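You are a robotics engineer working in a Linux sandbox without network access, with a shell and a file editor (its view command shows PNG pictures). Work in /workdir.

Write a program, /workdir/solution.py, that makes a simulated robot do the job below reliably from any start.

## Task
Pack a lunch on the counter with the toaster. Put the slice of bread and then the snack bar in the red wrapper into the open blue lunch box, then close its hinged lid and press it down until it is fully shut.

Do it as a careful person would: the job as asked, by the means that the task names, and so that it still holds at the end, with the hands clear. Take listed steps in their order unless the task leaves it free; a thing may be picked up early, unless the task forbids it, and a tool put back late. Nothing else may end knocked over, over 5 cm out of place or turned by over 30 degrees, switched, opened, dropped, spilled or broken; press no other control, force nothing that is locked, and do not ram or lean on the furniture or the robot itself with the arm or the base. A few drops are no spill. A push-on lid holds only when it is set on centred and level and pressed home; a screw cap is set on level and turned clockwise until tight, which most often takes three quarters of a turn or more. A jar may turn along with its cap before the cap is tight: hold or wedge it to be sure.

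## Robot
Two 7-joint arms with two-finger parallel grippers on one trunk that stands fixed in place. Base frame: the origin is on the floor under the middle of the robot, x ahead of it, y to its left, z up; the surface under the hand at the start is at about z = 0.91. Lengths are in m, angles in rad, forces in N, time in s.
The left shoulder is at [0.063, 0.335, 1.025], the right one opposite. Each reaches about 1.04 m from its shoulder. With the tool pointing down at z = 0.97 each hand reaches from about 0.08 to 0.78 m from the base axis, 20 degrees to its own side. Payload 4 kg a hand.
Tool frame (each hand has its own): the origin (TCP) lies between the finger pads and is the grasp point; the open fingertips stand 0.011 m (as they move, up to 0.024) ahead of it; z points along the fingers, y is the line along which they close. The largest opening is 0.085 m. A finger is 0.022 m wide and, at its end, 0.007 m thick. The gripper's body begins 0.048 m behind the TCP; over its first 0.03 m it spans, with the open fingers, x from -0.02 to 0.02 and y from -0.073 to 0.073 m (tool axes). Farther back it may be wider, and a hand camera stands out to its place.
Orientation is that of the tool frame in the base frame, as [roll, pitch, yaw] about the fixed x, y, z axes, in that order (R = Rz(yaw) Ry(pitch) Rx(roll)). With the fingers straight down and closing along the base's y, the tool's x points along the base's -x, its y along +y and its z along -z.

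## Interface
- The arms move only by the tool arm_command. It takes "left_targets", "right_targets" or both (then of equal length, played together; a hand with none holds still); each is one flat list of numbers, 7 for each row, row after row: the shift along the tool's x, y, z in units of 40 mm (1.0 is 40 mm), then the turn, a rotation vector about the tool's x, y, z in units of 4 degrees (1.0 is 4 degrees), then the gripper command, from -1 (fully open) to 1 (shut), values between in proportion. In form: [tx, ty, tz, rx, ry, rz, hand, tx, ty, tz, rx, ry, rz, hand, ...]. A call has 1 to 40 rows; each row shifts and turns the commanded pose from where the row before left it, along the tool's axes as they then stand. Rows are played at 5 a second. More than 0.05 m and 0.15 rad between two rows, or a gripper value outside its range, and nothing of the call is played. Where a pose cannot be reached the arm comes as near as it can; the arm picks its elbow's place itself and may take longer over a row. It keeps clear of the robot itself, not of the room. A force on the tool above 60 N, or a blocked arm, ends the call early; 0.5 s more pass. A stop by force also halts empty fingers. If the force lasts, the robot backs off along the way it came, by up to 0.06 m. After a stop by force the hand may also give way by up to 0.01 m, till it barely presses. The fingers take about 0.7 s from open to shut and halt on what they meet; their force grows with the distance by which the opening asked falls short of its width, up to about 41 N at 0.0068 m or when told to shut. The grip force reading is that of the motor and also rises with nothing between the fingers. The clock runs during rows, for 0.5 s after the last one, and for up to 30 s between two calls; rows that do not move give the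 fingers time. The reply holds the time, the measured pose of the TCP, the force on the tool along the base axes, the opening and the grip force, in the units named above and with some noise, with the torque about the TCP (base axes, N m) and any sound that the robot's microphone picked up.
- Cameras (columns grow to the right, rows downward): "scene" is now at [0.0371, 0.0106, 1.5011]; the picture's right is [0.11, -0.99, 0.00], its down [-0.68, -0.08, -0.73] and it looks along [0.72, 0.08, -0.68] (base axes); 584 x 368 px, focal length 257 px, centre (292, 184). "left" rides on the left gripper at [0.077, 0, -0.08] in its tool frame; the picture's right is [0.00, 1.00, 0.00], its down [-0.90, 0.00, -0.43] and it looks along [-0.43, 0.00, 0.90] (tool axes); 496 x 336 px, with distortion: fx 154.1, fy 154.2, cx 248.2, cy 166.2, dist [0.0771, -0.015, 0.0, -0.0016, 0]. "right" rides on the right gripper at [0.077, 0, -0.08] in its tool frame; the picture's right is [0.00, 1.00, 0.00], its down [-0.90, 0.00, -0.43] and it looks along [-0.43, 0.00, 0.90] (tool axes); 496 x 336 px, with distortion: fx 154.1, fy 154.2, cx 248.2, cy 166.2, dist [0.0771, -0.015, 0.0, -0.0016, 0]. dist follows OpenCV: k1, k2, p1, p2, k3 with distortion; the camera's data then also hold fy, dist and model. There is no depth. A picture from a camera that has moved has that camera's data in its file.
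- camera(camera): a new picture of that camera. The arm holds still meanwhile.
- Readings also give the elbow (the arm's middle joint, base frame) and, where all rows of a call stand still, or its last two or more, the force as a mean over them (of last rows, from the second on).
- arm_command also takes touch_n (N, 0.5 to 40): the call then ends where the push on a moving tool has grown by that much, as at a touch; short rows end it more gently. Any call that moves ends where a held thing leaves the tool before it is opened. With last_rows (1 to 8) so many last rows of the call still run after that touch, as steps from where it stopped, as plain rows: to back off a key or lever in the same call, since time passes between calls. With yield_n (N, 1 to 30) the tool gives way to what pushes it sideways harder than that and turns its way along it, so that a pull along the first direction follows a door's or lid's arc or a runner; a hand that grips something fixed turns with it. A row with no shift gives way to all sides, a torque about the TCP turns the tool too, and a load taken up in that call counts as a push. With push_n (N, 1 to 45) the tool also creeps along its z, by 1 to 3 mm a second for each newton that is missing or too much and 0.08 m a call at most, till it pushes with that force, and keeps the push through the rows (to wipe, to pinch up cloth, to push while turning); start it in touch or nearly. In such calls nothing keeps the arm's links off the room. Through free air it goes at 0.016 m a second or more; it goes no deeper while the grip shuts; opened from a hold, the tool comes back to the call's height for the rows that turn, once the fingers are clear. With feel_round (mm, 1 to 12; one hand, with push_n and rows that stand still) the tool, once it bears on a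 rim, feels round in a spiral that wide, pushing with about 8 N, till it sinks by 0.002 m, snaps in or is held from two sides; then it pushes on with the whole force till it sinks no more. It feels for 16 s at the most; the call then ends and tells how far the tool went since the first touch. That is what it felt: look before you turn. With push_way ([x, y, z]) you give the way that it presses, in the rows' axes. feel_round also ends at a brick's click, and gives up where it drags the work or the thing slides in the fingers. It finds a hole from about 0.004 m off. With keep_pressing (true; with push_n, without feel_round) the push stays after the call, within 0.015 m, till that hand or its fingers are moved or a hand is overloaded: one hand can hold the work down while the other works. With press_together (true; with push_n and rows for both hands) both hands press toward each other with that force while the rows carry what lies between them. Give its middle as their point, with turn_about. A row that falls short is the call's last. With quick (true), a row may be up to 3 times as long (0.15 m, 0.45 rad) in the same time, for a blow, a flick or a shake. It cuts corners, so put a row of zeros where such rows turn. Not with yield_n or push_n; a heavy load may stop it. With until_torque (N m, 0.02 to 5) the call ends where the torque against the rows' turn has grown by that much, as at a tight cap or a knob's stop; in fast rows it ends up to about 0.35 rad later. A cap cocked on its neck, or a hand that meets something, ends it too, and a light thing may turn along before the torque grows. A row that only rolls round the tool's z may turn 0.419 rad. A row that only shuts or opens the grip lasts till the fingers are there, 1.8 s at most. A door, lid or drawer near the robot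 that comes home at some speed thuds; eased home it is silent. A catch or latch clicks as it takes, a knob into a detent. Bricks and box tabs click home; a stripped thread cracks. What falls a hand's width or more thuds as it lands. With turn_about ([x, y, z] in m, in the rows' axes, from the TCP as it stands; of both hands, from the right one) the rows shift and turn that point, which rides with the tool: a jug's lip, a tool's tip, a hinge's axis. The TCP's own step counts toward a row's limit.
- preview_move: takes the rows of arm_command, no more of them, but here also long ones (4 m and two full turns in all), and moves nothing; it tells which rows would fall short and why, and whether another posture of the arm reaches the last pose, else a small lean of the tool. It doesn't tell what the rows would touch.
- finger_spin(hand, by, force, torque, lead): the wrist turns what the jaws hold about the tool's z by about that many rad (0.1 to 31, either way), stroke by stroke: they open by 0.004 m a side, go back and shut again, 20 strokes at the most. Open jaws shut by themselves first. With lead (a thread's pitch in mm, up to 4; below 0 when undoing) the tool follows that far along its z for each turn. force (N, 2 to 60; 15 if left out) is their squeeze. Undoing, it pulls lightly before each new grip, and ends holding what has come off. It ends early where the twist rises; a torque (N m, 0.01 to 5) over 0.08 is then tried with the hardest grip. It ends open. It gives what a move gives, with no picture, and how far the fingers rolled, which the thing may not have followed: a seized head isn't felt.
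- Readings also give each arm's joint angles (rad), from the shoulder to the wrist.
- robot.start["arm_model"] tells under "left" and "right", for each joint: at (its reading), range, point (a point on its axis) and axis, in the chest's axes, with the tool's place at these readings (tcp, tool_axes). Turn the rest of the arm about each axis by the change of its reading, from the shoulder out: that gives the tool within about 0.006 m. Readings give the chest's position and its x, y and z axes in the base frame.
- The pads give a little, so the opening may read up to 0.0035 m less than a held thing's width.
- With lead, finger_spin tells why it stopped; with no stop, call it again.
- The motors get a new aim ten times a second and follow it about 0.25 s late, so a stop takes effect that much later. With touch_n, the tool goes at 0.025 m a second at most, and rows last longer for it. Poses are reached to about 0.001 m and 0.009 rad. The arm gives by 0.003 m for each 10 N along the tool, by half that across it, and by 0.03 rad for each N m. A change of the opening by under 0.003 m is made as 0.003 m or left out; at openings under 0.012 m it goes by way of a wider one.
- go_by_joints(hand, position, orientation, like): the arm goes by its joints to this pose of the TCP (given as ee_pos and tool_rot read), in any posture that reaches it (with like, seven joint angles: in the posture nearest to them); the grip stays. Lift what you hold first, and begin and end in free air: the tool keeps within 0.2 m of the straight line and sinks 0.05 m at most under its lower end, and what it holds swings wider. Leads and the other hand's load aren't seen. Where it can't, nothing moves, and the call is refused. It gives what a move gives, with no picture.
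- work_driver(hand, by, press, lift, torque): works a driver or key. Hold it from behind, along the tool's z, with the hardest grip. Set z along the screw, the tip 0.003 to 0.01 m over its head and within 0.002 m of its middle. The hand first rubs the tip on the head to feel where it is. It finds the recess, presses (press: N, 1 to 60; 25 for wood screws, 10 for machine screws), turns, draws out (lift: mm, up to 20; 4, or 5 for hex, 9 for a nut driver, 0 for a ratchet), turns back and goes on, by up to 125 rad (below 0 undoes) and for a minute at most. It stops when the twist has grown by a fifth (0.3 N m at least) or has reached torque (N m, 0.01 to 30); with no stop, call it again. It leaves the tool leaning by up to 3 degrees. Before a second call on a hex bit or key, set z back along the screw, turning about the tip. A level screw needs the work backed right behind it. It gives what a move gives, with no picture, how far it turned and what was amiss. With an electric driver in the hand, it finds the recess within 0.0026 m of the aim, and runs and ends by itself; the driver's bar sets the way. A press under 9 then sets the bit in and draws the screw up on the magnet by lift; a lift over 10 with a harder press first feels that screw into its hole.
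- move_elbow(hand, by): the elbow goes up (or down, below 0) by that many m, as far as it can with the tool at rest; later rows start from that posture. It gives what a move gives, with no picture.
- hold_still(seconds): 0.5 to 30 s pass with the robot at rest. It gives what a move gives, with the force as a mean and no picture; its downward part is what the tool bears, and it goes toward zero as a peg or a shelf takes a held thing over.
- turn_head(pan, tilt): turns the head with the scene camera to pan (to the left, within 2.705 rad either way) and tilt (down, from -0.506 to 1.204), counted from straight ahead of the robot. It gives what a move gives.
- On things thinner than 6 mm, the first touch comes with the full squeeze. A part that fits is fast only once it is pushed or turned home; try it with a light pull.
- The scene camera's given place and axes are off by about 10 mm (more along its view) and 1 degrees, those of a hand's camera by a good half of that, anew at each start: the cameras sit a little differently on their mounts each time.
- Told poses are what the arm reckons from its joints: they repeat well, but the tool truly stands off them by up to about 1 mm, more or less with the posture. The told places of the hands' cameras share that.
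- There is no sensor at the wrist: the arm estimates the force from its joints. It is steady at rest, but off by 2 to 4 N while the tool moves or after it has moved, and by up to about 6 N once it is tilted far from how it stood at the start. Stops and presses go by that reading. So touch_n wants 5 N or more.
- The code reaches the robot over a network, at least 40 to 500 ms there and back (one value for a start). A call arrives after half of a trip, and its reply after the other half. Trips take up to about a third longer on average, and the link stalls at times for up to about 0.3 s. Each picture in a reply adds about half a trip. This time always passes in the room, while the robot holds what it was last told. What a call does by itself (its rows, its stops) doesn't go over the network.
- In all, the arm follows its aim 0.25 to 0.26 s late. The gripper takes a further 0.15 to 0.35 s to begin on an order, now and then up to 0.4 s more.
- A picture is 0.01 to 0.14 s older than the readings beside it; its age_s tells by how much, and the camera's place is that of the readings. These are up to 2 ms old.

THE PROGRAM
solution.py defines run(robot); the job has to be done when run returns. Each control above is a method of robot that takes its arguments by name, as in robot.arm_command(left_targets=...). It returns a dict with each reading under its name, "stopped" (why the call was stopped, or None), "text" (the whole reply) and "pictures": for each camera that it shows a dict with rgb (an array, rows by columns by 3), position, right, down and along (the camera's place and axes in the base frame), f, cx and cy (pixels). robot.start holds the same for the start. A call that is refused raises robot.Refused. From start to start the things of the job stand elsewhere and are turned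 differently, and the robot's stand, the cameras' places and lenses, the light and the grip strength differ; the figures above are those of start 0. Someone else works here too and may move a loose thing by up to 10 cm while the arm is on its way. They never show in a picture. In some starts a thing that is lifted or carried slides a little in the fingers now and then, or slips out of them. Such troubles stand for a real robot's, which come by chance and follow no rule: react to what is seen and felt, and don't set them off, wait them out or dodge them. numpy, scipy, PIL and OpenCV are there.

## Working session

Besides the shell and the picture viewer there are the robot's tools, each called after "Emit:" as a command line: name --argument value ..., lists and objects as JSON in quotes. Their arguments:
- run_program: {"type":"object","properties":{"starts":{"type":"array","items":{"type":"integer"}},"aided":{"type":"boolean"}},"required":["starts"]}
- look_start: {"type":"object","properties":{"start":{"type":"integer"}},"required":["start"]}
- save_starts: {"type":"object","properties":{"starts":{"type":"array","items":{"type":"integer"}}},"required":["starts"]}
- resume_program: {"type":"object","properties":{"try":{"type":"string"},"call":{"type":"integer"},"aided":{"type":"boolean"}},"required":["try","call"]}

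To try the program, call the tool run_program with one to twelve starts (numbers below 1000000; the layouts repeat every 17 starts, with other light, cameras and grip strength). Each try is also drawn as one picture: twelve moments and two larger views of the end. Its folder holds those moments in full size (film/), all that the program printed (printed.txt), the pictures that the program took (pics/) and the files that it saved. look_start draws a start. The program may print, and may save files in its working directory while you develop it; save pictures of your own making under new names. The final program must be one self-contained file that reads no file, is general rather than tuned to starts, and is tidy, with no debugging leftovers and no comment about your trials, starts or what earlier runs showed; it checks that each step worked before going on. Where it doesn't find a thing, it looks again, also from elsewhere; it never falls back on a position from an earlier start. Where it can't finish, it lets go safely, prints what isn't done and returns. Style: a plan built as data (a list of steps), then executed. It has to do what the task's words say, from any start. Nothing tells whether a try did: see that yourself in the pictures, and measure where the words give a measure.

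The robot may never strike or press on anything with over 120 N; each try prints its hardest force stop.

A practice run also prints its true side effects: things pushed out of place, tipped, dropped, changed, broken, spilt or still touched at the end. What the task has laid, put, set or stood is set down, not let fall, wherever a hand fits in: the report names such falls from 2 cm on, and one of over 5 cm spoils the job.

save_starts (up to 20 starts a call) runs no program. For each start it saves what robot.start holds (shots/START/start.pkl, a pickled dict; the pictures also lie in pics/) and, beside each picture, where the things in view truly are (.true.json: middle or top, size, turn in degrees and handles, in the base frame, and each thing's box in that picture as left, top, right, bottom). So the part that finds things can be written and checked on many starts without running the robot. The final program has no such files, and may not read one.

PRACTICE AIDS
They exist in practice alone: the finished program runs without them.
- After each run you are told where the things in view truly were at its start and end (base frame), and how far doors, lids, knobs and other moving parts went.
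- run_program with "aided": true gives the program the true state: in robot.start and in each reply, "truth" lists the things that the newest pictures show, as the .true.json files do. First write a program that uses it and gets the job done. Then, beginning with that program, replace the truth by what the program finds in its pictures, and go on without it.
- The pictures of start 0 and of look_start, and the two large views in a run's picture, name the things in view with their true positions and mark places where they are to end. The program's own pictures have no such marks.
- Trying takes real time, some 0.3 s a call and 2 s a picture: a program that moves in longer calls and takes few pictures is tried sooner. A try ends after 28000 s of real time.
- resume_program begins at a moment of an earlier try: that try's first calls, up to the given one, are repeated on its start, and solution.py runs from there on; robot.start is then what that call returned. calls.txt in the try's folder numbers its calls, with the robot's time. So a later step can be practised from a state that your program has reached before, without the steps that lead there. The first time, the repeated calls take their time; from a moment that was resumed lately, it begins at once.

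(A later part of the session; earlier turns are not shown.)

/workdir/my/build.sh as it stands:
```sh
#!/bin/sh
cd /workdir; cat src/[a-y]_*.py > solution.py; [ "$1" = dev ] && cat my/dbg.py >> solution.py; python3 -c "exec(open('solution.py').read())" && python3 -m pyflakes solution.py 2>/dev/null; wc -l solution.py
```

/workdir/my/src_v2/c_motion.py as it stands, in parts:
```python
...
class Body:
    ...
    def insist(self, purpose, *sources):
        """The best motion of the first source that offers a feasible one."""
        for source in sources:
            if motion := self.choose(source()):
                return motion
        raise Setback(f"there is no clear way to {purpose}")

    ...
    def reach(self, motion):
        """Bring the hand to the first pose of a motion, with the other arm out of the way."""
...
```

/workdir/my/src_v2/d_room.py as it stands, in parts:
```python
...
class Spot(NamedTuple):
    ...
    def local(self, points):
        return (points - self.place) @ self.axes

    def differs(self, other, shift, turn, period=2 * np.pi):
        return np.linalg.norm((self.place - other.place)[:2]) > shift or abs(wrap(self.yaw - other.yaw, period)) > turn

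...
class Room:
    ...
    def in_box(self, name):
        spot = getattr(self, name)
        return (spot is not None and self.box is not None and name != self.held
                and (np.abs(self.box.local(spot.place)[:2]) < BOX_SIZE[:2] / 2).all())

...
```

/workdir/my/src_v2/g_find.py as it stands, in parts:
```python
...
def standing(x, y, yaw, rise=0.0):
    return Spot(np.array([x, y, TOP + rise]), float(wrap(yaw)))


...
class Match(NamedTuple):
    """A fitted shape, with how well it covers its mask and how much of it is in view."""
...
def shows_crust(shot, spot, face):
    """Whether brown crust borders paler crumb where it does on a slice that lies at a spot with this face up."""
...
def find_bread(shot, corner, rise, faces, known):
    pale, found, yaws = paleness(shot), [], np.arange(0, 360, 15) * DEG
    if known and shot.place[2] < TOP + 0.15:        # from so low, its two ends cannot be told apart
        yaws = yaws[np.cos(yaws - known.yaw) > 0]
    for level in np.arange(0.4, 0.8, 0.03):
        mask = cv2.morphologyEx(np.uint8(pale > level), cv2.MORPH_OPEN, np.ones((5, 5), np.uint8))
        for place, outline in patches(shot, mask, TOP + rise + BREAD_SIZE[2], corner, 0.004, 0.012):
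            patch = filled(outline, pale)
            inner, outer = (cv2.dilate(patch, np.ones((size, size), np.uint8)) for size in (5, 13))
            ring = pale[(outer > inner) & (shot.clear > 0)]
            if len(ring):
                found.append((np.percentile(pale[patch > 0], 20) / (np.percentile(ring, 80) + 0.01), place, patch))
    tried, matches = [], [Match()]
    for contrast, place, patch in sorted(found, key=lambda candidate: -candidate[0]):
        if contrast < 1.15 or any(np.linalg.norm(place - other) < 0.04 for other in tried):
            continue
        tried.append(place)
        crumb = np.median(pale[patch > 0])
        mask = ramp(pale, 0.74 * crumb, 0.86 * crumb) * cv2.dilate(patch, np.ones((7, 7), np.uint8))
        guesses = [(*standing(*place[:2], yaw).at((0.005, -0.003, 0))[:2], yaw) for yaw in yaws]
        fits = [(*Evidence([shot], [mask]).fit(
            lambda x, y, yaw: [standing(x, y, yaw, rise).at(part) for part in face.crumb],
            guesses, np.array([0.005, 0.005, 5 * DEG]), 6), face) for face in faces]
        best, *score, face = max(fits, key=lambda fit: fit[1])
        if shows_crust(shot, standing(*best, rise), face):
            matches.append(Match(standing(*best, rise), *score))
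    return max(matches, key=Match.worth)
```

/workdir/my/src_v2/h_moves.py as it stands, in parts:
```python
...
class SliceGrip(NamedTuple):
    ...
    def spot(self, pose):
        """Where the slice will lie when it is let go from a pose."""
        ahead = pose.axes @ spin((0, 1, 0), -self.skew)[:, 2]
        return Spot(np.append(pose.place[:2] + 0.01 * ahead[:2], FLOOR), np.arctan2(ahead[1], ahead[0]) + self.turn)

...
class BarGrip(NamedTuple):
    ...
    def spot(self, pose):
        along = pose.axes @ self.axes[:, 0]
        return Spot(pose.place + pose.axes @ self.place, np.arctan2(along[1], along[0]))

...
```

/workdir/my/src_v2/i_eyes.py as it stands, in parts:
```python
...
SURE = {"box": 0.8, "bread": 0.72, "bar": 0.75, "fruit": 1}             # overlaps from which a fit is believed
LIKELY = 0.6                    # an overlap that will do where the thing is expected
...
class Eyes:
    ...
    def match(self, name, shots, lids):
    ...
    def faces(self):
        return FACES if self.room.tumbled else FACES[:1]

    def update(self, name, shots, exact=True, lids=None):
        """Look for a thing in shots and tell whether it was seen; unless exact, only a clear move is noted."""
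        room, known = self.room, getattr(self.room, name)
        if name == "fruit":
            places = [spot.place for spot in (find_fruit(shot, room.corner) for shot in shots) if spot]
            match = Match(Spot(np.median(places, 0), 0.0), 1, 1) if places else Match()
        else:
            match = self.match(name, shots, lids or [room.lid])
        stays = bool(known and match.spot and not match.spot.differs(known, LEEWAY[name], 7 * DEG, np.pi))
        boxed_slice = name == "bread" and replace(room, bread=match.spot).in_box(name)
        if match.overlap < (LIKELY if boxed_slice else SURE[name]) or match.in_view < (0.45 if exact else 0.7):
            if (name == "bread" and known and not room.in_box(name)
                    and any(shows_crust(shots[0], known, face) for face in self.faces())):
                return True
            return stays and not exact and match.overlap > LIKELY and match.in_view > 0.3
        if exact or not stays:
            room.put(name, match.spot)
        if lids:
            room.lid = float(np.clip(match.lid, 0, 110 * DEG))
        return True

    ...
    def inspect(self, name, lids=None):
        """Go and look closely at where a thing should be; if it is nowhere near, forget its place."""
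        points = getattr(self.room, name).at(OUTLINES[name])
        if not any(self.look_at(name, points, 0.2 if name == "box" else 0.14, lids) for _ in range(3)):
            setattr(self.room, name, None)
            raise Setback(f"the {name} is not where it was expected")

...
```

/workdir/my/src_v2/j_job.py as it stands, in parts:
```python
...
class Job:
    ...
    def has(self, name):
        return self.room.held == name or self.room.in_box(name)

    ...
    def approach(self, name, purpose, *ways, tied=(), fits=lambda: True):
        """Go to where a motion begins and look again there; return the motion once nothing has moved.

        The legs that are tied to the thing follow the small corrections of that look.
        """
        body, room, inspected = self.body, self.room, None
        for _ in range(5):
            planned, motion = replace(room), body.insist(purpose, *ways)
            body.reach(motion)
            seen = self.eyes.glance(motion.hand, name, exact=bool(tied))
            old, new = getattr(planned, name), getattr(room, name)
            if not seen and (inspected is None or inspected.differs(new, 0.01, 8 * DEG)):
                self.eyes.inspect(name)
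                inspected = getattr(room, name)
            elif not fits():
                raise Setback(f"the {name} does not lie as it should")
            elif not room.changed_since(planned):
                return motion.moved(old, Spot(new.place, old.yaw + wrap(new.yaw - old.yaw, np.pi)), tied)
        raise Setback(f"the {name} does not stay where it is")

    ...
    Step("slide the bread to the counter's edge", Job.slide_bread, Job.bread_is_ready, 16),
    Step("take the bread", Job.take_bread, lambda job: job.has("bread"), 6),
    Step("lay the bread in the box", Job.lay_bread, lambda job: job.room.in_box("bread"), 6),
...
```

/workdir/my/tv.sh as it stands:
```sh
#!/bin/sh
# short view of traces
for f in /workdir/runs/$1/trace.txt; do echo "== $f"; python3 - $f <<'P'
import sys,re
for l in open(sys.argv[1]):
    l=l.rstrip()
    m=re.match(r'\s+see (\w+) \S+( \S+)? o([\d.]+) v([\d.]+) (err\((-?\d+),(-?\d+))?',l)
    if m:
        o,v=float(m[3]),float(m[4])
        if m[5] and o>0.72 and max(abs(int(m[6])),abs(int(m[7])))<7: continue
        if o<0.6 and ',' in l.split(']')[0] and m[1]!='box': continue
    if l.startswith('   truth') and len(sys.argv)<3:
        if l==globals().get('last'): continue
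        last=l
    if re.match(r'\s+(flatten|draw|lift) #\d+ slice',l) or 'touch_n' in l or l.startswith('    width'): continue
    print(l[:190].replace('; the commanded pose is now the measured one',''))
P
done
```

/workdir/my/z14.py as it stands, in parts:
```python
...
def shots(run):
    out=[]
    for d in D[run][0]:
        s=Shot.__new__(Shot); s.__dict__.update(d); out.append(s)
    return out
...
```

```bash
cd /workdir; python3 - <<'P'
import re
def sub(f,a,b):
    s=open(f).read(); assert s.count(a)==1,(f,a,s.count(a)); open(f,'w').write(s.replace(a,b))
sub('src/g_find.py','''        if shows_crust(shot, standing(*best, rise), face):
            matches.append(Match(standing(*best, rise), *score))
''','''        spot = standing(*best, rise)
        if corner.local(spot.place)[0] > 0 and shows_crust(shot, spot, face):
            matches.append(Match(spot, *score))
''')
sub('src/i_eyes.py','''        boxed_slice = name == "bread" and replace(room, bread=match.spot).in_box(name)
        if match.overlap < (LIKELY if boxed_slice else SURE[name]) or match.in_view < (0.45 if exact else 0.7):
            if (name == "bread" and known and not room.in_box(name)
                    and any(shows_crust(shots[0], known, face) for face in self.faces())):
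                return True
            return stays and not exact and match.overlap > LIKELY and match.in_view > 0.3
''','''        boxed_slice = name == "bread" and replace(room, bread=match.spot).in_box(name)
        doubtful = match.overlap < (LIKELY if boxed_slice else SURE[name]) or match.in_view < (0.45 if exact else 0.7)
        if (name == "bread" and known and not room.in_box(name) and (doubtful or match.spot.differs(known, 0.06, np.pi))
                and any(shows_crust(shots[0], known, face) for face in self.faces())):
            return True
        if doubtful:
            return stays and not exact and match.overlap > LIKELY and match.in_view > 0.3
''')
sub('src/j_job.py','''            planned, motion = replace(room), body.insist(purpose, *ways)
            body.reach(motion)
''','''            try:
                planned, motion = replace(room), body.insist(purpose, *ways)
            except Setback:
                self.eyes.inspect(name)
                raise
            body.reach(motion)
''')
sub('src/j_job.py','''Job.take_bread, lambda job: job.has("bread"), 6)''','''Job.take_bread, lambda job: job.has("bread"), 10)''')
P
my/build.sh dev; awk 'length>120{print FILENAME": "FNR}' src/*.py; cd my; time python3 eb.py '04*'
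```

```text
1952 solution.py
040_start215 144 ('hand', 'vis', 'box', 'none') o0.00 v0.00 e9000
040_start215 147 ('hand', 'vis', 'box', 'none') o0.00 v0.00 e9000
040_start222 94 ('hand', 'vis', 'box', 'none') o0.00 v0.00 e9000
040_start222 97 ('hand', 'vis', 'box', 'none') o0.00 v0.00 e9000
040_start222 109 ('hand', 'vis', 'box', 'none') o0.00 v0.00 e9000
040_start222 115 ('hand', 'vis', 'box', 'none') o0.00 v0.00 e9000
040_start223 60 ('hand', 'vis', '', 'off') o0.80 v0.75 e8
040_start223 63 ('hand', 'vis', '', 'none') o0.72 v0.88 e7
040_start223 124 ('hand', 'vis', 'box', 'none') o0.00 v0.00 e9000
040_start224 132 ('hand', 'vis', 'box', 'none') o0.00 v0.00 e9000
040_start225 39 ('hand', 'vis', '', 'none') o0.00 v0.00 e9000
040_start225 59 ('hand', 'vis', '', 'none') o0.00 v0.00 e9000
040_start225 97 ('scene', 'vis', '', 'off') o0.83 v0.50 e15
040_start226 116 ('hand', 'vis', 'box', 'none') o0.00 v0.00 e9000
040_start226 119 ('hand', 'vis', 'box', 'none') o0.00 v0.00 e9000
040_start226 131 ('hand', 'vis', 'box', 'none') o0.00 v0.00 e9000
040_start229 53 ('hand', 'vis', '', 'none') o0.61 v0.58 e11
040_start229 125 ('hand', 'vis', 'box', 'none') o0.00 v0.00 e9000
041_start223 147 ('hand', 'vis', 'box', 'none') o0.00 v0.00 e9000
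041_start225 39 ('hand', 'vis', '', 'none') o0.58 v1.00 e47
041_start225 90 ('hand', 'vis', 'box', 'off') o0.91 v0.50 e8
041_start227 58 ('hand', 'vis', '', 'none') o0.69 v1.00 e6
041_start227 112 ('hand', 'vis', 'box', 'none') o0.00 v0.00 e9000
041_start227 115 ('hand', 'vis', 'box', 'none') o0.00 v0.00 e9000
041_start228 58 ('hand', 'vis', '', 'off') o0.79 v0.94 e8
041_start228 112 ('hand', 'vis', 'box', 'none') o0.00 v0.00 e9000
041_start228 115 ('hand', 'vis', 'box', 'none') o0.00 v0.00 e9000
041_start230 113 ('hand', 'vis', 'box', 'none') o0.00 v0.00 e9000
041_start230 114 ('scene', 'vis', 'box', 'off') o0.75 v1.00 e14
041_start230 116 ('hand', 'vis', 'box', 'none') o0.00 v0.00 e9000
041_start233 57 ('hand', 'vis', '', 'none') o0.00 v0.00 e9000
041_start233 92 ('hand', 'vis', 'box', 'none') o0.00 v0.00 e9000
041_start233 95 ('hand', 'vis', 'box', 'none') o0.00 v0.00 e9000
041_start233 98 ('hand', 'vis', 'box', 'none') o0.00 v0.00 e9000
041_start233 122 ('hand', 'vis', 'box', 'none') o0.00 v0.00 e9000
041_start236 120 ('hand', 'vis', 'box', 'none') o0.00 v0.00 e9000
041_start236 121 ('scene', 'vis', 'box', 'off') o0.89 v0.75 e13
('hand', 'hid', 'box', 'none') 55
('hand', 'vis', '', 'good') 91
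('hand', 'vis', '', 'none') 7
('hand', 'vis', '', 'off') 2
('hand', 'vis', 'box', 'good') 14
('hand', 'vis', 'box', 'none') 24
('hand', 'vis', 'box', 'off') 1
('scene', 'hid', '', 'none') 26
('scene', 'hid', 'box', 'none') 22
('scene', 'vis', '', 'good') 25
('scene', 'vis', '', 'none') 24
('scene', 'vis', '', 'off') 1
('scene', 'vis', 'box', 'good') 6
('scene', 'vis', 'box', 'none') 32
('scene', 'vis', 'box', 'off') 2
real	0m42.865s
user	0m40.932s
sys	0m1.384s
```

Emit:
run_program --starts '[235,238,239,240,241,242,243,244]' --aided true

```text
start 235: the program ran to its end; ended at 365 s after 154 calls; force stops 0; side effects: none; picture: runs/042_start235/film.png
truly, at the start (base frame, m): slice of bread middle [0.504, 0.151, 0.917]; lunch box middle [0.736, 0.11, 0.931], turned -165.0 degrees; snack bar middle [0.392, 0.042, 0.921], turned 86.0 degrees; lunch box lid middle [0.765, 0.002, 1.02], turned to 105.0 degrees (shut 0.0, open 105.0); range oven dial middle [0.382, 0.3, 0.857], turned to 0.0 degrees (shut 0.0, open 260.0); lime middle [0.531, -0.22, 0.933], turned -90.0 degrees; toaster browning dial middle [0.621, -0.23, 0.948], turned to 100.0 degrees (shut 0.0, open 250.0); range front right knob middle [0.382, 0.404, 0.857], turned to 180.0 degrees (shut 180.0, open 0.0); toaster lever middle [0.731, -0.2, 1.036], slid to -0.0 (shut 0.0, open 0.076)
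truly, at the end (base frame, m): lunch box middle [0.737, 0.109, 0.931], turned -165.0 degrees; lunch box lid middle [0.736, 0.112, 0.977], turned to -0.0 degrees (shut 0.0, open 105.0); range front left knob middle [0.382, 0.715, 0.857], turned to 180.0 degrees (shut 180.0, open 0.0); range back left knob middle [0.382, 0.611, 0.857], turned to 180.0 degrees (shut 180.0, open 0.0); saucepan lid middle [0.55, 0.721, 1.035], turned -90.0 degrees; saucepan middle [0.55, 0.637, 0.969], turned -90.0 degrees; range back right knob middle [0.382, 0.507, 0.857], turned to 180.0 degrees (shut 180.0, open 0.0)
truly, parts that move: lunch box lid turns from 0 (shut) to 105 (open) degrees: 105 at the start, -0 to 105 on the way, -0 at the end; range oven dial turns from 0 (shut) to 260 (open) degrees: 0 at the start, 0 to 0 on the way, 0 at the end; toaster browning dial turns from 0 (shut) to 250 (open) degrees: 100 at the start, 100 to 100 on the way, 100 at the end; range front right knob turns from 180 (shut) to 0 (open) degrees: 180 at the start, 180 to 180 on the way, 180 at the end; toaster lever slides from 0 (shut) to 76 (open) mm: -0 at the start, -0 to -0 on the way, -0 at the end; range back right knob turns from 180 (shut) to 0 (open) degrees: 180 at the start, 180 to 180 on the way, 180 at the end; range back left knob turns from 180 (shut) to 0 (open) degrees: 180 at the start, 180 to 180 on the way, 180 at the end; range front left knob turns from 180 (shut) to 0 (open) degrees: 180 at the start, 180 to 180 on the way, 180 at the end
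Done: the bread and the snack bar are in the lunch box, and its lid is shut.

start 238: the program ran to its end; ended at 304 s after 168 calls; force stops 0; side effects: none; picture: runs/042_start238/film.png
truly, at the start (base frame, m): slice of bread middle [0.422, 0.044, 0.917]; lunch box middle [0.712, 0.015, 0.931], turned 180.0 degrees; snack bar middle [0.352, -0.134, 0.921], turned 90.0 degrees; lunch box lid middle [0.711, -0.097, 1.02], turned to 105.0 degrees (shut 0.0, open 105.0); lime middle [0.45, -0.305, 0.933], turned -90.0 degrees; toaster cancel button middle [0.575, -0.22, 0.948], slid to -0.0 (shut 0.0, open 0.002); range oven dial middle [0.332, 0.25, 0.857], turned to 0.0 degrees (shut 0.0, open 260.0); toaster browning dial middle [0.571, -0.28, 0.948], turned to 100.0 degrees (shut 0.0, open 250.0); toaster lever middle [0.681, -0.25, 1.036], slid to -0.0 (shut 0.0, open 0.076); range front right knob middle [0.332, 0.354, 0.857], turned to 180.0 degrees (shut 180.0, open 0.0); toaster middle [0.712, -0.25, 1.005], turned -90.0 degrees
truly, at the end (base frame, m): lunch box middle [0.713, 0.014, 0.931], turned 180.0 degrees; lunch box lid middle [0.713, 0.016, 0.977], turned to -0.0 degrees (shut 0.0, open 105.0); saucepan lid middle [0.5, 0.671, 1.035], turned -90.0 degrees; range back left knob middle [0.332, 0.561, 0.857], turned to 180.0 degrees (shut 180.0, open 0.0); saucepan middle [0.5, 0.587, 0.969], turned -90.0 degrees; range back right knob middle [0.332, 0.457, 0.857], turned to 180.0 degrees (shut 180.0, open 0.0)
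truly, parts that move: lunch box lid turns from 0 (shut) to 105 (open) degrees: 105 at the start, -0 to 105 on the way, -0 at the end; toaster cancel button slides from 0 (shut) to 2 (open) mm: -0 at the start, -0 to -0 on the way, -0 at the end; range oven dial turns from 0 (shut) to 260 (open) degrees: 0 at the start, 0 to 0 on the way, 0 at the end; toaster browning dial turns from 0 (shut) to 250 (open) degrees: 100 at the start, 100 to 100 on the way, 100 at the end; toaster lever slides from 0 (shut) to 76 (open) mm: -0 at the start, -0 to -0 on the way, -0 at the end; range front right knob turns from 180 (shut) to 0 (open) degrees: 180 at the start, 180 to 180 on the way, 180 at the end; range back right knob turns from 180 (shut) to 0 (open) degrees: 180 at the start, 180 to 180 on the way, 180 at the end; range back left knob turns from 180 (shut) to 0 (open) degrees: 180 at the start, 180 to 180 on the way, 180 at the end
Done: the bread and the snack bar are in the lunch box, and its lid is shut.

start 239: the program ran to its end; ended at 300 s after 155 calls; force stops 0; side effects: none; picture: runs/042_start239/film.png
truly, at the start (base frame, m): slice of bread middle [0.401, 0.04, 0.917]; lunch box middle [0.668, -0.002, 0.931], turned 155.0 degrees; snack bar middle [0.431, -0.105, 0.921], turned -21.0 degrees; lunch box lid middle [0.62, -0.103, 1.02], turned to 105.0 degrees (shut 0.0, open 105.0); lime middle [0.478, -0.27, 0.933], turned -90.0 degrees; toaster cancel button middle [0.575, -0.22, 0.948], slid to -0.0 (shut 0.0, open 0.002); range oven dial middle [0.332, 0.25, 0.857], turned to 0.0 degrees (shut 0.0, open 260.0); toaster browning dial middle [0.571, -0.28, 0.948], turned to 100.0 degrees (shut 0.0, open 250.0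); toaster lever middle [0.681, -0.25, 1.036], slid to -0.0 (shut 0.0, open 0.076); range front right knob middle [0.332, 0.354, 0.857], turned to 180.0 degrees (shut 180.0, open 0.0); toaster middle [0.712, -0.25, 1.005], turned -90.0 degrees
truly, at the end (base frame, m): slice of bread middle [0.686, -0.014, 0.921]; lunch box middle [0.666, -0.002, 0.931], turned 155.0 degrees; snack bar middle [0.685, -0.005, 0.937], turned -25.0 degrees; lunch box lid middle [0.667, 0.0, 0.977], turned to -0.0 degrees (shut 0.0, open 105.0); saucepan middle [0.5, 0.587, 0.969], turned -90.0 degrees; range back right knob middle [0.332, 0.457, 0.857], turned to 180.0 degrees (shut 180.0, open 0.0)
truly, parts that move: lunch box lid turns from 0 (shut) to 105 (open) degrees: 105 at the start, -0 to 105 on the way, -0 at the end; toaster cancel button slides from 0 (shut) to 2 (open) mm: -0 at the start, -0 to -0 on the way, -0 at the end; range oven dial turns from 0 (shut) to 260 (open) degrees: 0 at the start, 0 to 0 on the way, 0 at the end; toaster browning dial turns from 0 (shut) to 250 (open) degrees: 100 at the start, 100 to 100 on the way, 100 at the end; toaster lever slides from 0 (shut) to 76 (open) mm: -0 at the start, -0 to -0 on the way, -0 at the end; range front right knob turns from 180 (shut) to 0 (open) degrees: 180 at the start, 180 to 180 on the way, 180 at the end; range back right knob turns from 180 (shut) to 0 (open) degrees: 180 at the start, 180 to 180 on the way, 180 at the end; range back left knob turns from 180 (shut) to 0 (open) degrees: 180 at the start, 180 to 180 on the way, 180 at the end
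Done: the bread and the snack bar are in the lunch box, and its lid is shut.

start 240: the program ran to its end; ended at 359 s after 171 calls; force stops 0; side effects: none; picture: runs/042_start240/film.png
truly, at the start (base frame, m): slice of bread middle [0.419, 0.149, 0.917]; lunch box middle [0.672, 0.028, 0.931], turned 41.0 degrees; snack bar middle [0.376, -0.009, 0.921], turned -72.0 degrees; lunch box lid middle [0.598, 0.112, 1.02], turned to 105.0 degrees (shut 0.0, open 105.0); lime middle [0.45, -0.174, 0.933], turned -90.0 degrees; toaster cancel button middle [0.575, -0.17, 0.948], slid to -0.0 (shut 0.0, open 0.002); toaster browning dial middle [0.571, -0.23, 0.948], turned to 100.0 degrees (shut 0.0, open 250.0); range oven dial middle [0.332, 0.3, 0.857], turned to 0.0 degrees (shut 0.0, open 260.0); toaster lever middle [0.681, -0.2, 1.036], slid to -0.0 (shut 0.0, open 0.076); range front right knob middle [0.332, 0.404, 0.857], turned to 180.0 degrees (shut 180.0, open 0.0); toaster middle [0.712, -0.2, 1.005], turned -90.0 degrees
truly, at the end (base frame, m): slice of bread middle [0.695, 0.048, 0.92]; lunch box middle [0.672, 0.028, 0.931], turned 41.0 degrees; snack bar middle [0.692, 0.036, 0.937], turned 41.0 degrees; lunch box lid middle [0.673, 0.026, 0.977], turned to -0.0 degrees (shut 0.0, open 105.0); range front left knob middle [0.332, 0.715, 0.857], turned to 180.0 degrees (shut 180.0, open 0.0); saucepan lid middle [0.5, 0.721, 1.035], turned -90.0 degrees; range back left knob middle [0.332, 0.611, 0.857], turned to 180.0 degrees (shut 180.0, open 0.0); saucepan middle [0.5, 0.637, 0.969], turned -90.0 degrees; range back right knob middle [0.332, 0.507, 0.857], turned to 180.0 degrees (shut 180.0, open 0.0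)
truly, parts that move: lunch box lid turns from 0 (shut) to 105 (open) degrees: 105 at the start, -0 to 105 on the way, -0 at the end; toaster cancel button slides from 0 (shut) to 2 (open) mm: -0 at the start, -0 to -0 on the way, -0 at the end; toaster browning dial turns from 0 (shut) to 250 (open) degrees: 100 at the start, 100 to 100 on the way, 100 at the end; range oven dial turns from 0 (shut) to 260 (open) degrees: 0 at the start, 0 to 0 on the way, 0 at the end; toaster lever slides from 0 (shut) to 76 (open) mm: -0 at the start, -0 to -0 on the way, -0 at the end; range front right knob turns from 180 (shut) to 0 (open) degrees: 180 at the start, 180 to 180 on the way, 180 at the end; range back right knob turns from 180 (shut) to 0 (open) degrees: 180 at the start, 180 to 180 on the way, 180 at the end; range back left knob turns from 180 (shut) to 0 (open) degrees: 180 at the start, 180 to 180 on the way, 180 at the end
Done: the bread and the snack bar are in the lunch box, and its lid is shut.

start 241: the program ran to its end; ended at 579 s after 212 calls; force stops 0; side effects: none; picture: runs/042_start241/film.png
truly, at the start (base frame, m): slice of bread middle [0.386, 0.1, 0.917]; lunch box middle [0.578, 0.032, 0.931], turned 74.0 degrees; snack bar middle [0.317, -0.034, 0.921], turned 72.0 degrees; lunch box lid middle [0.471, 0.063, 1.02], turned to 105.0 degrees (shut 0.0, open 105.0); lime middle [0.4, -0.23, 0.933], turned -90.0 degrees; toaster cancel button middle [0.525, -0.22, 0.948], slid to -0.0 (shut 0.0, open 0.002); toaster lever middle [0.631, -0.25, 1.036], slid to -0.0 (shut 0.0, open 0.076); toaster browning dial middle [0.521, -0.28, 0.948], turned to 100.0 degrees (shut 0.0, open 250.0); range oven dial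 middle [0.282, 0.25, 0.857], turned to 0.0 degrees (shut 0.0, open 260.0); range front right knob middle [0.282, 0.354, 0.857], turned to 180.0 degrees (shut 180.0, open 0.0); toaster middle [0.662, -0.25, 1.005], turned -90.0 degrees
truly, at the end (base frame, m): lunch box middle [0.578, 0.032, 0.931], turned 74.0 degrees; lunch box lid middle [0.58, 0.032, 0.977], turned to -0.0 degrees (shut 0.0, open 105.0); saucepan lid middle [0.45, 0.671, 1.035], turned -90.0 degrees; sponge middle [0.36, 0.83, 0.926]; range front left knob middle [0.282, 0.665, 0.857], turned to 180.0 degrees (shut 180.0, open 0.0); saucepan middle [0.45, 0.587, 0.969], turned -90.0 degrees; range back left knob middle [0.282, 0.561, 0.857], turned to 180.0 degrees (shut 180.0, open 0.0); range back right knob middle [0.282, 0.457, 0.857], turned to 180.0 degrees (shut 180.0, open 0.0)
truly, parts that move: lunch box lid turns from 0 (shut) to 105 (open) degrees: 105 at the start, -0 to 105 on the way, -0 at the end; toaster cancel button slides from 0 (shut) to 2 (open) mm: -0 at the start, -0 to -0 on the way, -0 at the end; toaster lever slides from 0 (shut) to 76 (open) mm: -0 at the start, -0 to -0 on the way, -0 at the end; toaster browning dial turns from 0 (shut) to 250 (open) degrees: 100 at the start, 100 to 100 on the way, 100 at the end; range oven dial turns from 0 (shut) to 260 (open) degrees: 0 at the start, 0 to 0 on the way, 0 at the end; range front right knob turns from 180 (shut) to 0 (open) degrees: 180 at the start, 180 to 180 on the way, 180 at the end; range back right knob turns from 180 (shut) to 0 (open) degrees: 180 at the start, 180 to 180 on the way, 180 at the end; range back left knob turns from 180 (shut) to 0 (open) degrees: 180 at the start, 180 to 180 on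 the way, 180 at the end
Setback at 'take the snack bar': the bar is no longer seen where it was
Done: the bread and the snack bar are in the lunch box, and its lid is shut.

start 242: the program ran to its end; ended at 361 s after 158 calls; force stops 0; side effects: none; picture: runs/042_start242/film.png
truly, at the start (base frame, m): slice of bread middle [0.433, 0.163, 0.917]; lunch box middle [0.662, 0.027, 0.931], turned -64.0 degrees; snack bar middle [0.372, -0.015, 0.921], turned 123.0 degrees; lunch box lid middle [0.762, 0.076, 1.02], turned to 105.0 degrees (shut 0.0, open 105.0); lime middle [0.45, -0.27, 0.933], turned -90.0 degrees; toaster browning dial middle [0.571, -0.23, 0.948], turned to 100.0 degrees (shut 0.0, open 250.0); range oven dial middle [0.332, 0.3, 0.857], turned to 0.0 degrees (shut 0.0, open 260.0); toaster lever middle [0.681, -0.2, 1.036], slid to -0.0 (shut 0.0, open 0.076); range front right knob middle [0.332, 0.404, 0.857], turned to 180.0 degrees (shut 180.0, open 0.0); toaster middle [0.712, -0.2, 1.005], turned -90.0 degrees
truly, at the end (base frame, m): lunch box middle [0.654, 0.029, 0.931], turned -65.0 degrees; lunch box lid middle [0.652, 0.028, 0.977], turned to -0.0 degrees (shut 0.0, open 105.0); range back left knob middle [0.332, 0.611, 0.857], turned to 180.0 degrees (shut 180.0, open 0.0); saucepan middle [0.5, 0.637, 0.969], turned -90.0 degrees; range back right knob middle [0.332, 0.507, 0.857], turned to 180.0 degrees (shut 180.0, open 0.0)
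truly, parts that move: lunch box lid turns from 0 (shut) to 105 (open) degrees: 105 at the start, -0 to 105 on the way, -0 at the end; toaster browning dial turns from 0 (shut) to 250 (open) degrees: 100 at the start, 100 to 100 on the way, 100 at the end; range oven dial turns from 0 (shut) to 260 (open) degrees: 0 at the start, 0 to 0 on the way, 0 at the end; toaster lever slides from 0 (shut) to 76 (open) mm: -0 at the start, -0 to -0 on the way, -0 at the end; range front right knob turns from 180 (shut) to 0 (open) degrees: 180 at the start, 180 to 180 on the way, 180 at the end; range back right knob turns from 180 (shut) to 0 (open) degrees: 180 at the start, 180 to 180 on the way, 180 at the end; range back left knob turns from 180 (shut) to 0 (open) degrees: 180 at the start, 180 to 180 on the way, 180 at the end; range front left knob turns from 180 (shut) to 0 (open) degrees: 180 at the start, 180 to 180 on the way, 180 at the end
Setback at 'take the snack bar': the bar is no longer seen where it was
Done: the bread and the snack bar are in the lunch box, and its lid is shut.

start 243: the program ran to its end; ended at 340 s after 164 calls; force stops 0; side effects: none; picture: runs/042_start243/film.png
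truly, at the start (base frame, m): slice of bread middle [0.519, 0.112, 0.917]; lunch box middle [0.76, 0.056, 0.931], turned 88.0 degrees; snack bar middle [0.549, -0.02, 0.921], turned -11.0 degrees; lunch box lid middle [0.648, 0.059, 1.02], turned to 105.0 degrees (shut 0.0, open 105.0); lime middle [0.58, -0.22, 0.933], turned -90.0 degrees; range oven dial middle [0.382, 0.3, 0.857], turned to 0.0 degrees (shut 0.0, open 260.0); toaster browning dial middle [0.621, -0.23, 0.948], turned to 100.0 degrees (shut 0.0, open 250.0); toaster lever middle [0.731, -0.2, 1.036], slid to -0.0 (shut 0.0, open 0.076); range front right knob middle [0.382, 0.404, 0.857], turned to 180.0 degrees (shut 180.0, open 0.0)
truly, at the end (base frame, m): lunch box middle [0.762, 0.056, 0.931], turned 88.0 degrees; lunch box lid middle [0.765, 0.056, 0.977], turned to -0.0 degrees (shut 0.0, open 105.0); range front left knob middle [0.382, 0.715, 0.857], turned to 180.0 degrees (shut 180.0, open 0.0); range back left knob middle [0.382, 0.611, 0.857], turned to 180.0 degrees (shut 180.0, open 0.0); saucepan lid middle [0.55, 0.721, 1.035], turned -90.0 degrees; sponge middle [0.46, 0.88, 0.926]; saucepan middle [0.55, 0.637, 0.969], turned -90.0 degrees; range back right knob middle [0.382, 0.507, 0.857], turned to 180.0 degrees (shut 180.0, open 0.0)
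truly, parts that move: lunch box lid turns from 0 (shut) to 105 (open) degrees: 105 at the start, -0 to 105 on the way, -0 at the end; range oven dial turns from 0 (shut) to 260 (open) degrees: 0 at the start, 0 to 0 on the way, 0 at the end; toaster browning dial turns from 0 (shut) to 250 (open) degrees: 100 at the start, 100 to 100 on the way, 100 at the end; toaster lever slides from 0 (shut) to 76 (open) mm: -0 at the start, -0 to -0 on the way, -0 at the end; range front right knob turns from 180 (shut) to 0 (open) degrees: 180 at the start, 180 to 180 on the way, 180 at the end; range back right knob turns from 180 (shut) to 0 (open) degrees: 180 at the start, 180 to 180 on the way, 180 at the end; range back left knob turns from 180 (shut) to 0 (open) degrees: 180 at the start, 180 to 180 on the way, 180 at the end; range front left knob turns from 180 (shut) to 0 (open) degrees: 180 at the start, 180 to 180 on the way, 180 at the end
Done: the bread and the snack bar are in the lunch box, and its lid is shut.

start 244: the program ran to its end; ended at 337 s after 160 calls; force stops 0; side effects: none; picture: runs/042_start244/film.png
truly, at the start (base frame, m): slice of bread middle [0.435, 0.107, 0.917]; lunch box middle [0.65, 0.059, 0.931], turned 176.0 degrees; snack bar middle [0.384, -0.089, 0.921], turned -93.0 degrees; lunch box lid middle [0.643, -0.053, 1.02], turned to 105.0 degrees (shut 0.0, open 105.0); lime middle [0.45, -0.265, 0.933], turned -90.0 degrees; toaster cancel button middle [0.575, -0.17, 0.948], slid to -0.0 (shut 0.0, open 0.002); toaster browning dial middle [0.571, -0.23, 0.948], turned to 100.0 degrees (shut 0.0, open 250.0); range oven dial middle [0.332, 0.3, 0.857], turned to 0.0 degrees (shut 0.0, open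 260.0); toaster lever middle [0.681, -0.2, 1.036], slid to -0.0 (shut 0.0, open 0.076); range front right knob middle [0.332, 0.404, 0.857], turned to 180.0 degrees (shut 180.0, open 0.0); toaster middle [0.712, -0.2, 1.005], turned -90.0 degrees
truly, at the end (base frame, m): slice of bread middle [0.663, 0.055, 0.921]; lunch box middle [0.651, 0.059, 0.931], turned 176.0 degrees; snack bar middle [0.666, 0.066, 0.937], turned 176.0 degrees; lunch box lid middle [0.651, 0.061, 0.977], turned to -0.0 degrees (shut 0.0, open 105.0); range front left knob middle [0.332, 0.715, 0.857], turned to 180.0 degrees (shut 180.0, open 0.0); saucepan lid middle [0.5, 0.721, 1.035], turned -90.0 degrees; range back left knob middle [0.332, 0.611, 0.857], turned to 180.0 degrees (shut 180.0, open 0.0); sponge middle [0.41, 0.88, 0.926]; saucepan middle [0.5, 0.637, 0.969], turned -90.0 degrees; range back right knob middle [0.332, 0.507, 0.857], turned to 180.0 degrees (shut 180.0, open 0.0)
truly, parts that move: lunch box lid turns from 0 (shut) to 105 (open) degrees: 105 at the start, -0 to 105 on the way, -0 at the end; toaster cancel button slides from 0 (shut) to 2 (open) mm: -0 at the start, -0 to -0 on the way, -0 at the end; toaster browning dial turns from 0 (shut) to 250 (open) degrees: 100 at the start, 100 to 100 on the way, 100 at the end; range oven dial turns from 0 (shut) to 260 (open) degrees: 0 at the start, 0 to 0 on the way, 0 at the end; toaster lever slides from 0 (shut) to 76 (open) mm: -0 at the start, -0 to -0 on the way, -0 at the end; range front right knob turns from 180 (shut) to 0 (open) degrees: 180 at the start, 180 to 180 on the way, 180 at the end; range back right knob turns from 180 (shut) to 0 (open) degrees: 180 at the start, 180 to 180 on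 the way, 180 at the end; range back left knob turns from 180 (shut) to 0 (open) degrees: 180 at the start, 180 to 180 on the way, 180 at the end
Done: the bread and the snack bar are in the lunch box, and its lid is shut.
```

```bash
cd /workdir; cp -r src my/src_v3; for f in runs/042_*/trace.txt; do echo "== $f"; grep -c SETBACK $f; grep '   truth' $f | tail -1 | cut -c1-200; done; my/tv.sh '042_start241' | head -80
```

```text
== runs/042_start235/trace.txt
0
   truth box[0.737,0.109,0.931]-165.0/0 bread[0.767,0.116,0.921]/0.927 bar[0.756,0.121,0.937]-165.0/0 lid -0.0
== runs/042_start238/trace.txt
0
   truth box[0.713,0.014,0.931]180.0/0 bread[0.742,0.012,0.92]/0.927 bar[0.732,0.021,0.937]179.0/1 lid -0.0
== runs/042_start239/trace.txt
0
   truth box[0.666,-0.002,0.931]155.0/0 bread[0.686,-0.014,0.921]/0.927 bar[0.685,-0.005,0.937]-25.0/0 lid -0.0
== runs/042_start240/trace.txt
0
   truth box[0.672,0.028,0.931]41.0/0 bread[0.695,0.048,0.92]/0.927 bar[0.692,0.036,0.937]41.0/1 lid -0.0
== runs/042_start241/trace.txt
1
   truth box[0.578,0.032,0.931]74.0/0 bread[0.586,0.062,0.921]/0.927 bar[0.592,0.05,0.937]60.0/0 lid -0.0
== runs/042_start242/trace.txt
1
   truth box[0.654,0.029,0.931]-65.0/0 bread[0.667,0.005,0.921]/0.927 bar[0.656,0.009,0.937]116.0/0 lid -0.0
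== runs/042_start243/trace.txt
0
   truth box[0.762,0.056,0.931]88.0/0 bread[0.76,0.029,0.921]/0.927 bar[0.769,0.037,0.937]-77.0/0 lid -0.0
== runs/042_start244/trace.txt
0
   truth box[0.651,0.059,0.931]176.0/0 bread[0.663,0.055,0.921]/0.927 bar[0.666,0.066,0.937]176.0/0 lid -0.0
== /workdir/runs/042_start241/trace.txt
#0 t0 look over the counter
   truth box[0.578,0.032,0.931]74.0/0 bread[0.386,0.1,0.917]/0.923 bar[0.317,-0.034,0.921]72.0/0 lid 105.0
#33 t73 slide the bread to the counter's edge
  plan slide the bread to the edge: r c0.8 az-179 p90 [0.386 0.101 1.012]  32s
   truth box[0.578,0.032,0.931]74.0/0 bread[0.299,0.095,0.916]/0.923 bar[0.317,-0.034,0.921]72.0/0 lid 105.0
#55 t152 take the bread
  plan take the bread: r c3.3 az-11 p45 [0.226 0.099 0.955] [1.57 0.12 0.   0.  ] 11s
      close #68 slice [-41   8   1] [47 10 12] [-54 -28  92] [ 44 -27  97] w 0.0096 1.8 g0.0096/1.5 g0.0091/1.5 g0.0091/1.7 g0.0091/1.9
      clear #73 slice [-43  11   6] [47  8 11] [-62  26  86] [47 29 98] w 0.0091 1.4 g0.0091/1.9 g0.0091/1.4 g0.0091/1.8 g0.0091/1.7
   truth box[0.578,0.032,0.931]74.0/0 bread[0.337,0.094,0.965]/1.018 bar[0.317,-0.034,0.921]72.0/0 lid 105.0
#77 t211 lay the bread in the box
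    see bar [78, 79] o0.89 v0.17 err(8,25,-0d)
      carry #80 slice [-43  11   4] [47  7 11] [-61  41  80] [46 44 92] w 0.0091 1.6
      lower #83 slice [-40   9  -1] [47  9 10] [-61 -22  84] [ 49 -20  95] w 0.0091 1.0
   truth box[0.578,0.032,0.932]74.0/0 bread[0.586,0.061,0.921]/0.927 bar[0.317,-0.034,0.921]72.0/0 lid 105.0
#96 t253 take the snack bar
  plan take the bar: l c5.4 az71 p90 [ 0.318 -0.034  1.017]  42s
  SETBACK the bar is no longer seen where it was
   truth box[0.578,0.032,0.932]74.0/0 bread[0.586,0.061,0.921]/0.927 bar[0.384,-0.06,0.921]62.0/0 lid 105.0
  #116 back_off l [ 0.317 -0.032  0.962] [-0.015  0.027  0.064]
#116 t330 take the snack bar
  plan take the bar: l c2.7 az73 p90 [ 0.317 -0.033  1.017]  16s
  plan take the bar: l c6.2 az61 p48 [ 0.365 -0.09   1.008]  42s
  #128 REFUSED go_by_joints it found no way there; nothing moved [-1.94 -0.2  -0.42  1.71  1.05  1.22 -2.8 ] [-2.07 -0.77 -0.97  1.81  1.28  1.41 -2.72]
  #130 joints l 2.5s from [-2.22 -0.53 -0.81  1.48  0.69  1.14 -2.54] like [-2.49 -0.86 -1.2   1.24  0.34  1.07 -2.3 ] got [-2.45 -0.76 -1.37  1.24  0.57  1.13 -2.44]
  #131 joints l 2.6s from [-2.45 -0.76 -1.37  1.24  0.57  1.13 -2.44] like [-2.28 -0.87 -1.51  1.25  0.53  1.3  -2.43] got [-2.29 -0.76 -1.7   1.25  0.71  1.37 -2.55]
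      lift #148 bar off [ 1. -0.  0.] 1 g0.0336/17.5 g0.0336/17.5 g0.0336/17.5 g0.0336/17.3
   truth box[0.578,0.032,0.932]74.0/0 bread[0.586,0.061,0.921]/0.927 bar[0.384,-0.059,0.956]62.0/1 lid 105.0
#152 t446 set the snack bar in the box
      carry #155 bar off [ 2. -0. -0.] 1
      lower #158 bar off [ 1. -0. -0.] 0
   truth box[0.578,0.032,0.932]74.0/0 bread[0.586,0.061,0.921]/0.927 bar[0.591,0.05,0.937]60.0/0 lid 105.0
#173 t497 fold the lid down
  plan push the lid over: l c0.4 az29 p45 [0.399 0.072 1.115]  0s
   truth box[0.578,0.032,0.932]74.0/0 bread[0.586,0.061,0.921]/0.927 bar[0.592,0.05,0.937]60.0/0 lid 2.6
#194 t537 press the lid shut
  plan press the lid: l c1.1 az-90 p66 [0.623 0.062 1.093]  1s
  #206 t567 arm_command stop=None ['heard: click']
  #206 {'push_n': 14} [0.625  0.0285 1.0109] [ 1.3 -2.4 13.5]
  #207 t569 arm_command stop=stopped in row 3 (left hand): the held thing left the tool []
  #208 back_off l [0.625 0.028 1.011] [-0.001  0.014  0.069]
   truth box[0.578,0.032,0.931]74.0/0 bread[0.586,0.062,0.921]/0.927 bar[0.592,0.05,0.937]60.0/0 lid -0.0
#208 t571 take the hands away
```

```bash
cd /workdir; cat src/e_shot.py src/f_calib.py
```

```text
# ---------------------------------------------------------------- pictures

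class Shot:
    """A picture, the camera that took it, and the convex bodies (screens) that may have hidden things."""

    def __init__(self, camera, picture, screens):
        self.camera, self.rgb, self.screens = camera, np.ascontiguousarray(picture["rgb"]), screens
        self.focal = np.array([picture["f"], picture.get("fy", picture["f"])])
        self.centre = np.array([picture["cx"], picture["cy"]]) - 0.5
        self.bend = np.array(picture.get("dist", np.zeros(5)), float)
        self.told_place = np.array(picture["position"], float)
        told = np.column_stack([picture["right"], picture["down"], picture["along"]])
        self.told_axes = Rotation.from_matrix(told).as_matrix()
        self.correct(np.zeros(6))

    def settle(self, mount):
        """Take the final mounting error, and mark the pixels that are clear of the screens."""
        self.correct(mount)
        ahead = [screen for screen in self.screens if ((screen - self.place) @ self.axes[:, 2]).max() > 0.03]
        self.clear = 1 - self.silhouette(ahead)
        return self

    def correct(self, mount):
        """Apply the camera's mounting error: a shift and a turn, both in its own axes."""
        self.place = self.told_place + self.told_axes @ mount[:3]
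        self.axes = self.told_axes @ Rotation.from_rotvec(mount[3:]).as_matrix()

    def pixels(self, points):
        seen = (points - self.place) @ self.axes
        flat = seen[..., :2] / np.maximum(seen[..., 2:], 0.005)
        x, y = flat[..., 0], flat[..., 1]
        k1, k2, p1, p2, k3 = self.bend
        r2 = np.minimum(x * x + y * y, 4)
        bent = flat * (1 + r2 * (k1 + r2 * (k2 + r2 * k3)))[..., None]
        x, y = np.clip(x, -2, 2), np.clip(y, -2, 2)
        bent += np.stack([2 * p1 * x * y + p2 * (r2 + 2 * x * x), p1 * (r2 + 2 * y * y) + 2 * p2 * x * y], -1)
        return np.clip(self.centre + self.focal * bent, -5000, 5000)

    def rays(self, pixels):
        flat = cv2.undistortPoints(((pixels - self.centre) / self.focal).reshape(-1, 1, 2), np.eye(3), self.bend)
        return np.column_stack([flat[:, 0], np.ones(len(flat))]) @ self.axes.T

    def on_level(self, pixels, height):
        """The points at a height that pixels show."""
        rays = self.rays(pixels)
        return self.place + rays * (height - self.place[2]) / np.minimum(rays[:, 2:], -1e-3)

    def sample(self, image, points):
        """An image of this shot, read where the points (rows by columns by 3) fall; 0 outside it."""
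        return cv2.remap(image, self.pixels(points).astype(np.float32), None, cv2.INTER_LINEAR)

    def silhouette(self, parts):
        """The pixels that convex parts, each given by its corners, cover."""
        canvas = np.zeros(self.rgb.shape[:2], np.uint8)
        for part in parts:
            cv2.fillConvexPoly(canvas, cv2.convexHull(np.int32(np.round(self.pixels(part) * 16))), 1, cv2.LINE_8, 4)
        return canvas

    def share_in_view(self, points):
        return float(self.sample(self.clear * 255, points[None]).mean() / 255)


def cubes(middles, halves):
    return middles[:, None] + np.array(list(product((-1, 1), repeat=3))) * np.reshape(halves, (-1, 1, 3))


def hand_screens(pose, whole):
    """Convex bodies along the fingers and round the palm, and for the whole hand its body and camera."""
    balls = hand_balls(pose.width)
    corners = cubes(balls[:, :3], (balls[:, 3:] * 0.8 + 0.002).repeat(3, 1))
    screens = [corners[i + side:i + 8:2] for i, side in product(range(0, PAD_BALLS + 12, 4), (0, 1))]
    screens.append(cubes(np.array([[0, 0, -0.058]]), (0.022, 0.06, 0.015)))
    if whole:
        screens += [corners[-13:-5], corners[-5:]]
    return [pose.place + screen.reshape(-1, 3) @ pose.axes.T for screen in screens]


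def link_screens(joints):
    places = np.vstack([np.linspace(joints[a], joints[b], 8) for a, b in ((1, 3), (3, 5))])
    corners = cubes(places, [0.055] * 3)
    return [corners[i:i + 2].reshape(-1, 3) for i in range(len(corners) - 1)]


def level_grid(middle, half, cell, height):
    """A square grid of points on a level; rows run along x, columns along y."""
    steps = np.arange(-half, half + cell / 2, cell)
    x, y = np.meshgrid(middle[0] + steps, middle[1] + steps, indexing="ij")
    return np.stack([x, y, np.full_like(x, height)], -1)


# ---------------------------------------------------------------- calibration on the wood grain

def bare_wood(shot):
    """Where a shot shows bare wood."""
    hue, saturation, value = cv2.split(cv2.cvtColor(cv2.blur(shot.rgb, (3, 3)), cv2.COLOR_RGB2HSV))
    warm = (hue > 4) & (hue < 29) & (saturation > 50) & (value > 50)
    return np.uint8(warm)


def grain_matches(shots, middle, reach):
    """Pairs of pixels in two shots that show the same patch of grain, with how sharply they match."""
    cell, half = 0.002, 14
    grid = level_grid(middle, 0.36, cell, TOP)
    grains, usable = [], []
    for shot in shots:
        wood = shot.sample(bare_wood(shot) * 255, grid) > 250
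        grey = np.log(shot.sample(shot.rgb[..., 1].astype(np.float32), grid) + 10) * wood
        local = cv2.GaussianBlur(grey, (0, 0), 5) / (cv2.GaussianBlur(np.float32(wood), (0, 0), 5) + 1e-3)
        grains.append(cv2.GaussianBlur(np.clip(grey - local, -0.15, 0.15) * wood, (0, 0), 1.2))
        usable.append(cv2.blur(np.float32(wood), (2 * half + 5,) * 2) > 0.98)
    matches, wide = [], half + reach
    lattice = range(wide, len(grid) - wide, 16)
    for a, b in product(range(len(shots)), repeat=2):
        found = []
        for row, col in product(lattice, lattice) if a < b else ():
            if not (usable[a][row, col] and usable[b][row, col]):
                continue
            score = cv2.matchTemplate(grains[b][row - wide:row + wide + 1, col - wide:col + wide + 1],
                                      grains[a][row - half:row + half + 1, col - half:col + half + 1],
                                      cv2.TM_CCOEFF_NORMED)
            i, j = np.unravel_index(score.argmax(), score.shape)
            if score[i, j] < 0.7 or not (0 < i < 2 * reach and 0 < j < 2 * reach):
                continue
            s = score[i - 1:i + 2, j - 1:j + 2].astype(float)
            twist = (s[0, 2] + s[2, 0] - s[0, 0] - s[2, 2]) / 4
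            bend = np.array([[2 * s[1, 1] - s[0, 1] - s[2, 1], twist], [twist, 2 * s[1, 1] - s[1, 0] - s[1, 2]]])
            if np.linalg.eigvalsh(bend)[0] > 0.004:
                offset = (i - reach, j - reach) + np.linalg.solve(bend, [s[2, 1] - s[0, 1], s[1, 2] - s[1, 0]]) / 2
                found.append((grid[row, col], grid[row, col] + np.append(offset * cell, 0),
                              np.linalg.cholesky(bend / np.trace(bend))))
        if found:
            here, there, sharpness = map(np.array, zip(*found))
            matches.append((shots[a], shots[a].pixels(here), shots[b], shots[b].pixels(there), sharpness))
    return matches


def calibrate(shots, middle):
    """Each camera's mounting error, such that all shots agree on where the counter's grain lies."""
    cameras = HANDS + ("scene",)
    spread = np.concatenate([np.repeat([0.006, 0.6 * DEG], 3) * (2 if c == "scene" else 1) for c in cameras])

    def misfit(errors):
        mounts = dict(zip(cameras, (errors * spread).reshape(-1, 6)))
        for shot in shots:
            shot.correct(mounts[shot.camera])
        apart = [np.einsum("ni,nij->nj", (a.on_level(in_a, TOP) - b.on_level(in_b, TOP))[:, :2], sharpness).ravel()
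                 for a, in_a, b, in_b, sharpness in matches]
        return np.concatenate([*apart, errors * 0.0006])

    errors = np.zeros(len(spread))
    for reach, slack in ((20, 0.004), (8, 0.0015), (4, 0.0007)):
        matches = grain_matches(shots, middle, reach)
        errors = least_squares(misfit, errors, loss="cauchy", f_scale=slack, max_nfev=25).x
        left_over = misfit(errors)
    agreeing = (np.abs(left_over) < 0.001).sum() // 2
    return dict(zip(cameras, (errors * spread).reshape(-1, 6))), agreeing, len(left_over) // 2
```

```bash
cd /workdir; my/build.sh; awk 'length>120{print "long: "FNR}' solution.py; grep -nE 'open\(|pickle|truth|print\(|TODO|debug|start [0-9]|trial' solution.py; python3 - <<'P'
import ast,re
s=open('/workdir/solution.py').read(); t=ast.parse(s)
names=set()
for n in ast.walk(t):
    if isinstance(n,(ast.FunctionDef,ast.ClassDef)): names.add(n.name)
for n in t.body:
    if isinstance(n,ast.Assign):
        for x in ast.walk(n.targets[0]):
            if isinstance(x,ast.Name): names.add(x.id)
    if isinstance(n,(ast.Import,ast.ImportFrom)):
        for a in n.names: names.add(a.asname or a.name)
print('unused:',[n for n in names if len(re.findall(r'\b'+n+r'\b',s))<2 and n!='run'])
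# blank-line spacing between top-level definitions
L=s.split('\n')
for i,l in enumerate(L):
    if re.match(r'(def |class |@|# -----)',l) and i>2 and not L[i-1].startswith('@'):
        if not (L[i-1]=='' and (L[i-2]=='' or L[i-2].startswith('# -----'))): print('spacing',i+1,l[:50])
    if i>2 and L[i]==L[i-1]==L[i-2]=='': print('3 blanks',i+1)
    if l!=l.rstrip(): print('trailing',i+1)
P
```

```text
1864 solution.py
1856:            print("Not done:", "; ".join(later.what for later in due))
1862:            print(f"Setback at '{step.what}': {setback}")
1864:    print("Done: the bread and the snack bar are in the lunch box, and its lid is shut.")
unused: []
spacing 146 # ------------------------------------------------
spacing 1168 # ------------------------------------------------
3 blanks 1405
```

```bash
cd /workdir; python3 - <<'P'
import glob
fs=sorted(glob.glob('src/[a-y]_*.py'))
for i,f in enumerate(fs):
    s=open(f).read().strip('\n')+'\n'
    open(f,'w').write(('\n\n' if i else '')+s)
P
my/build.sh; python3 - <<'P'
import re
L=open('/workdir/solution.py').read().split('\n')
for i,l in enumerate(L):
    if re.match(r'(def |class |@|# -----)',l) and i>2 and not L[i-1].startswith('@'):
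        if not (L[i-1]=='' and (L[i-2]=='' or L[i-2].startswith('# -----'))): print('spacing',i+1,l[:50])
    if i>2 and L[i]==L[i-1]==L[i-2]=='': print('3 blanks',i+1)
P
cp solution.py my/clean_v3.py; rm -rf my/src_v3; cp -r src my/src_v3; md5sum solution.py; tail -5 solution.py
```

```text
1865 solution.py
3e407f31b8c1c918dfd4c6a8d6141e9f  solution.py
            step.act(job)
        except Setback as setback:
            print(f"Setback at '{step.what}': {setback}")
            job.recover()
    print("Done: the bread and the snack bar are in the lunch box, and its lid is shut.")
```

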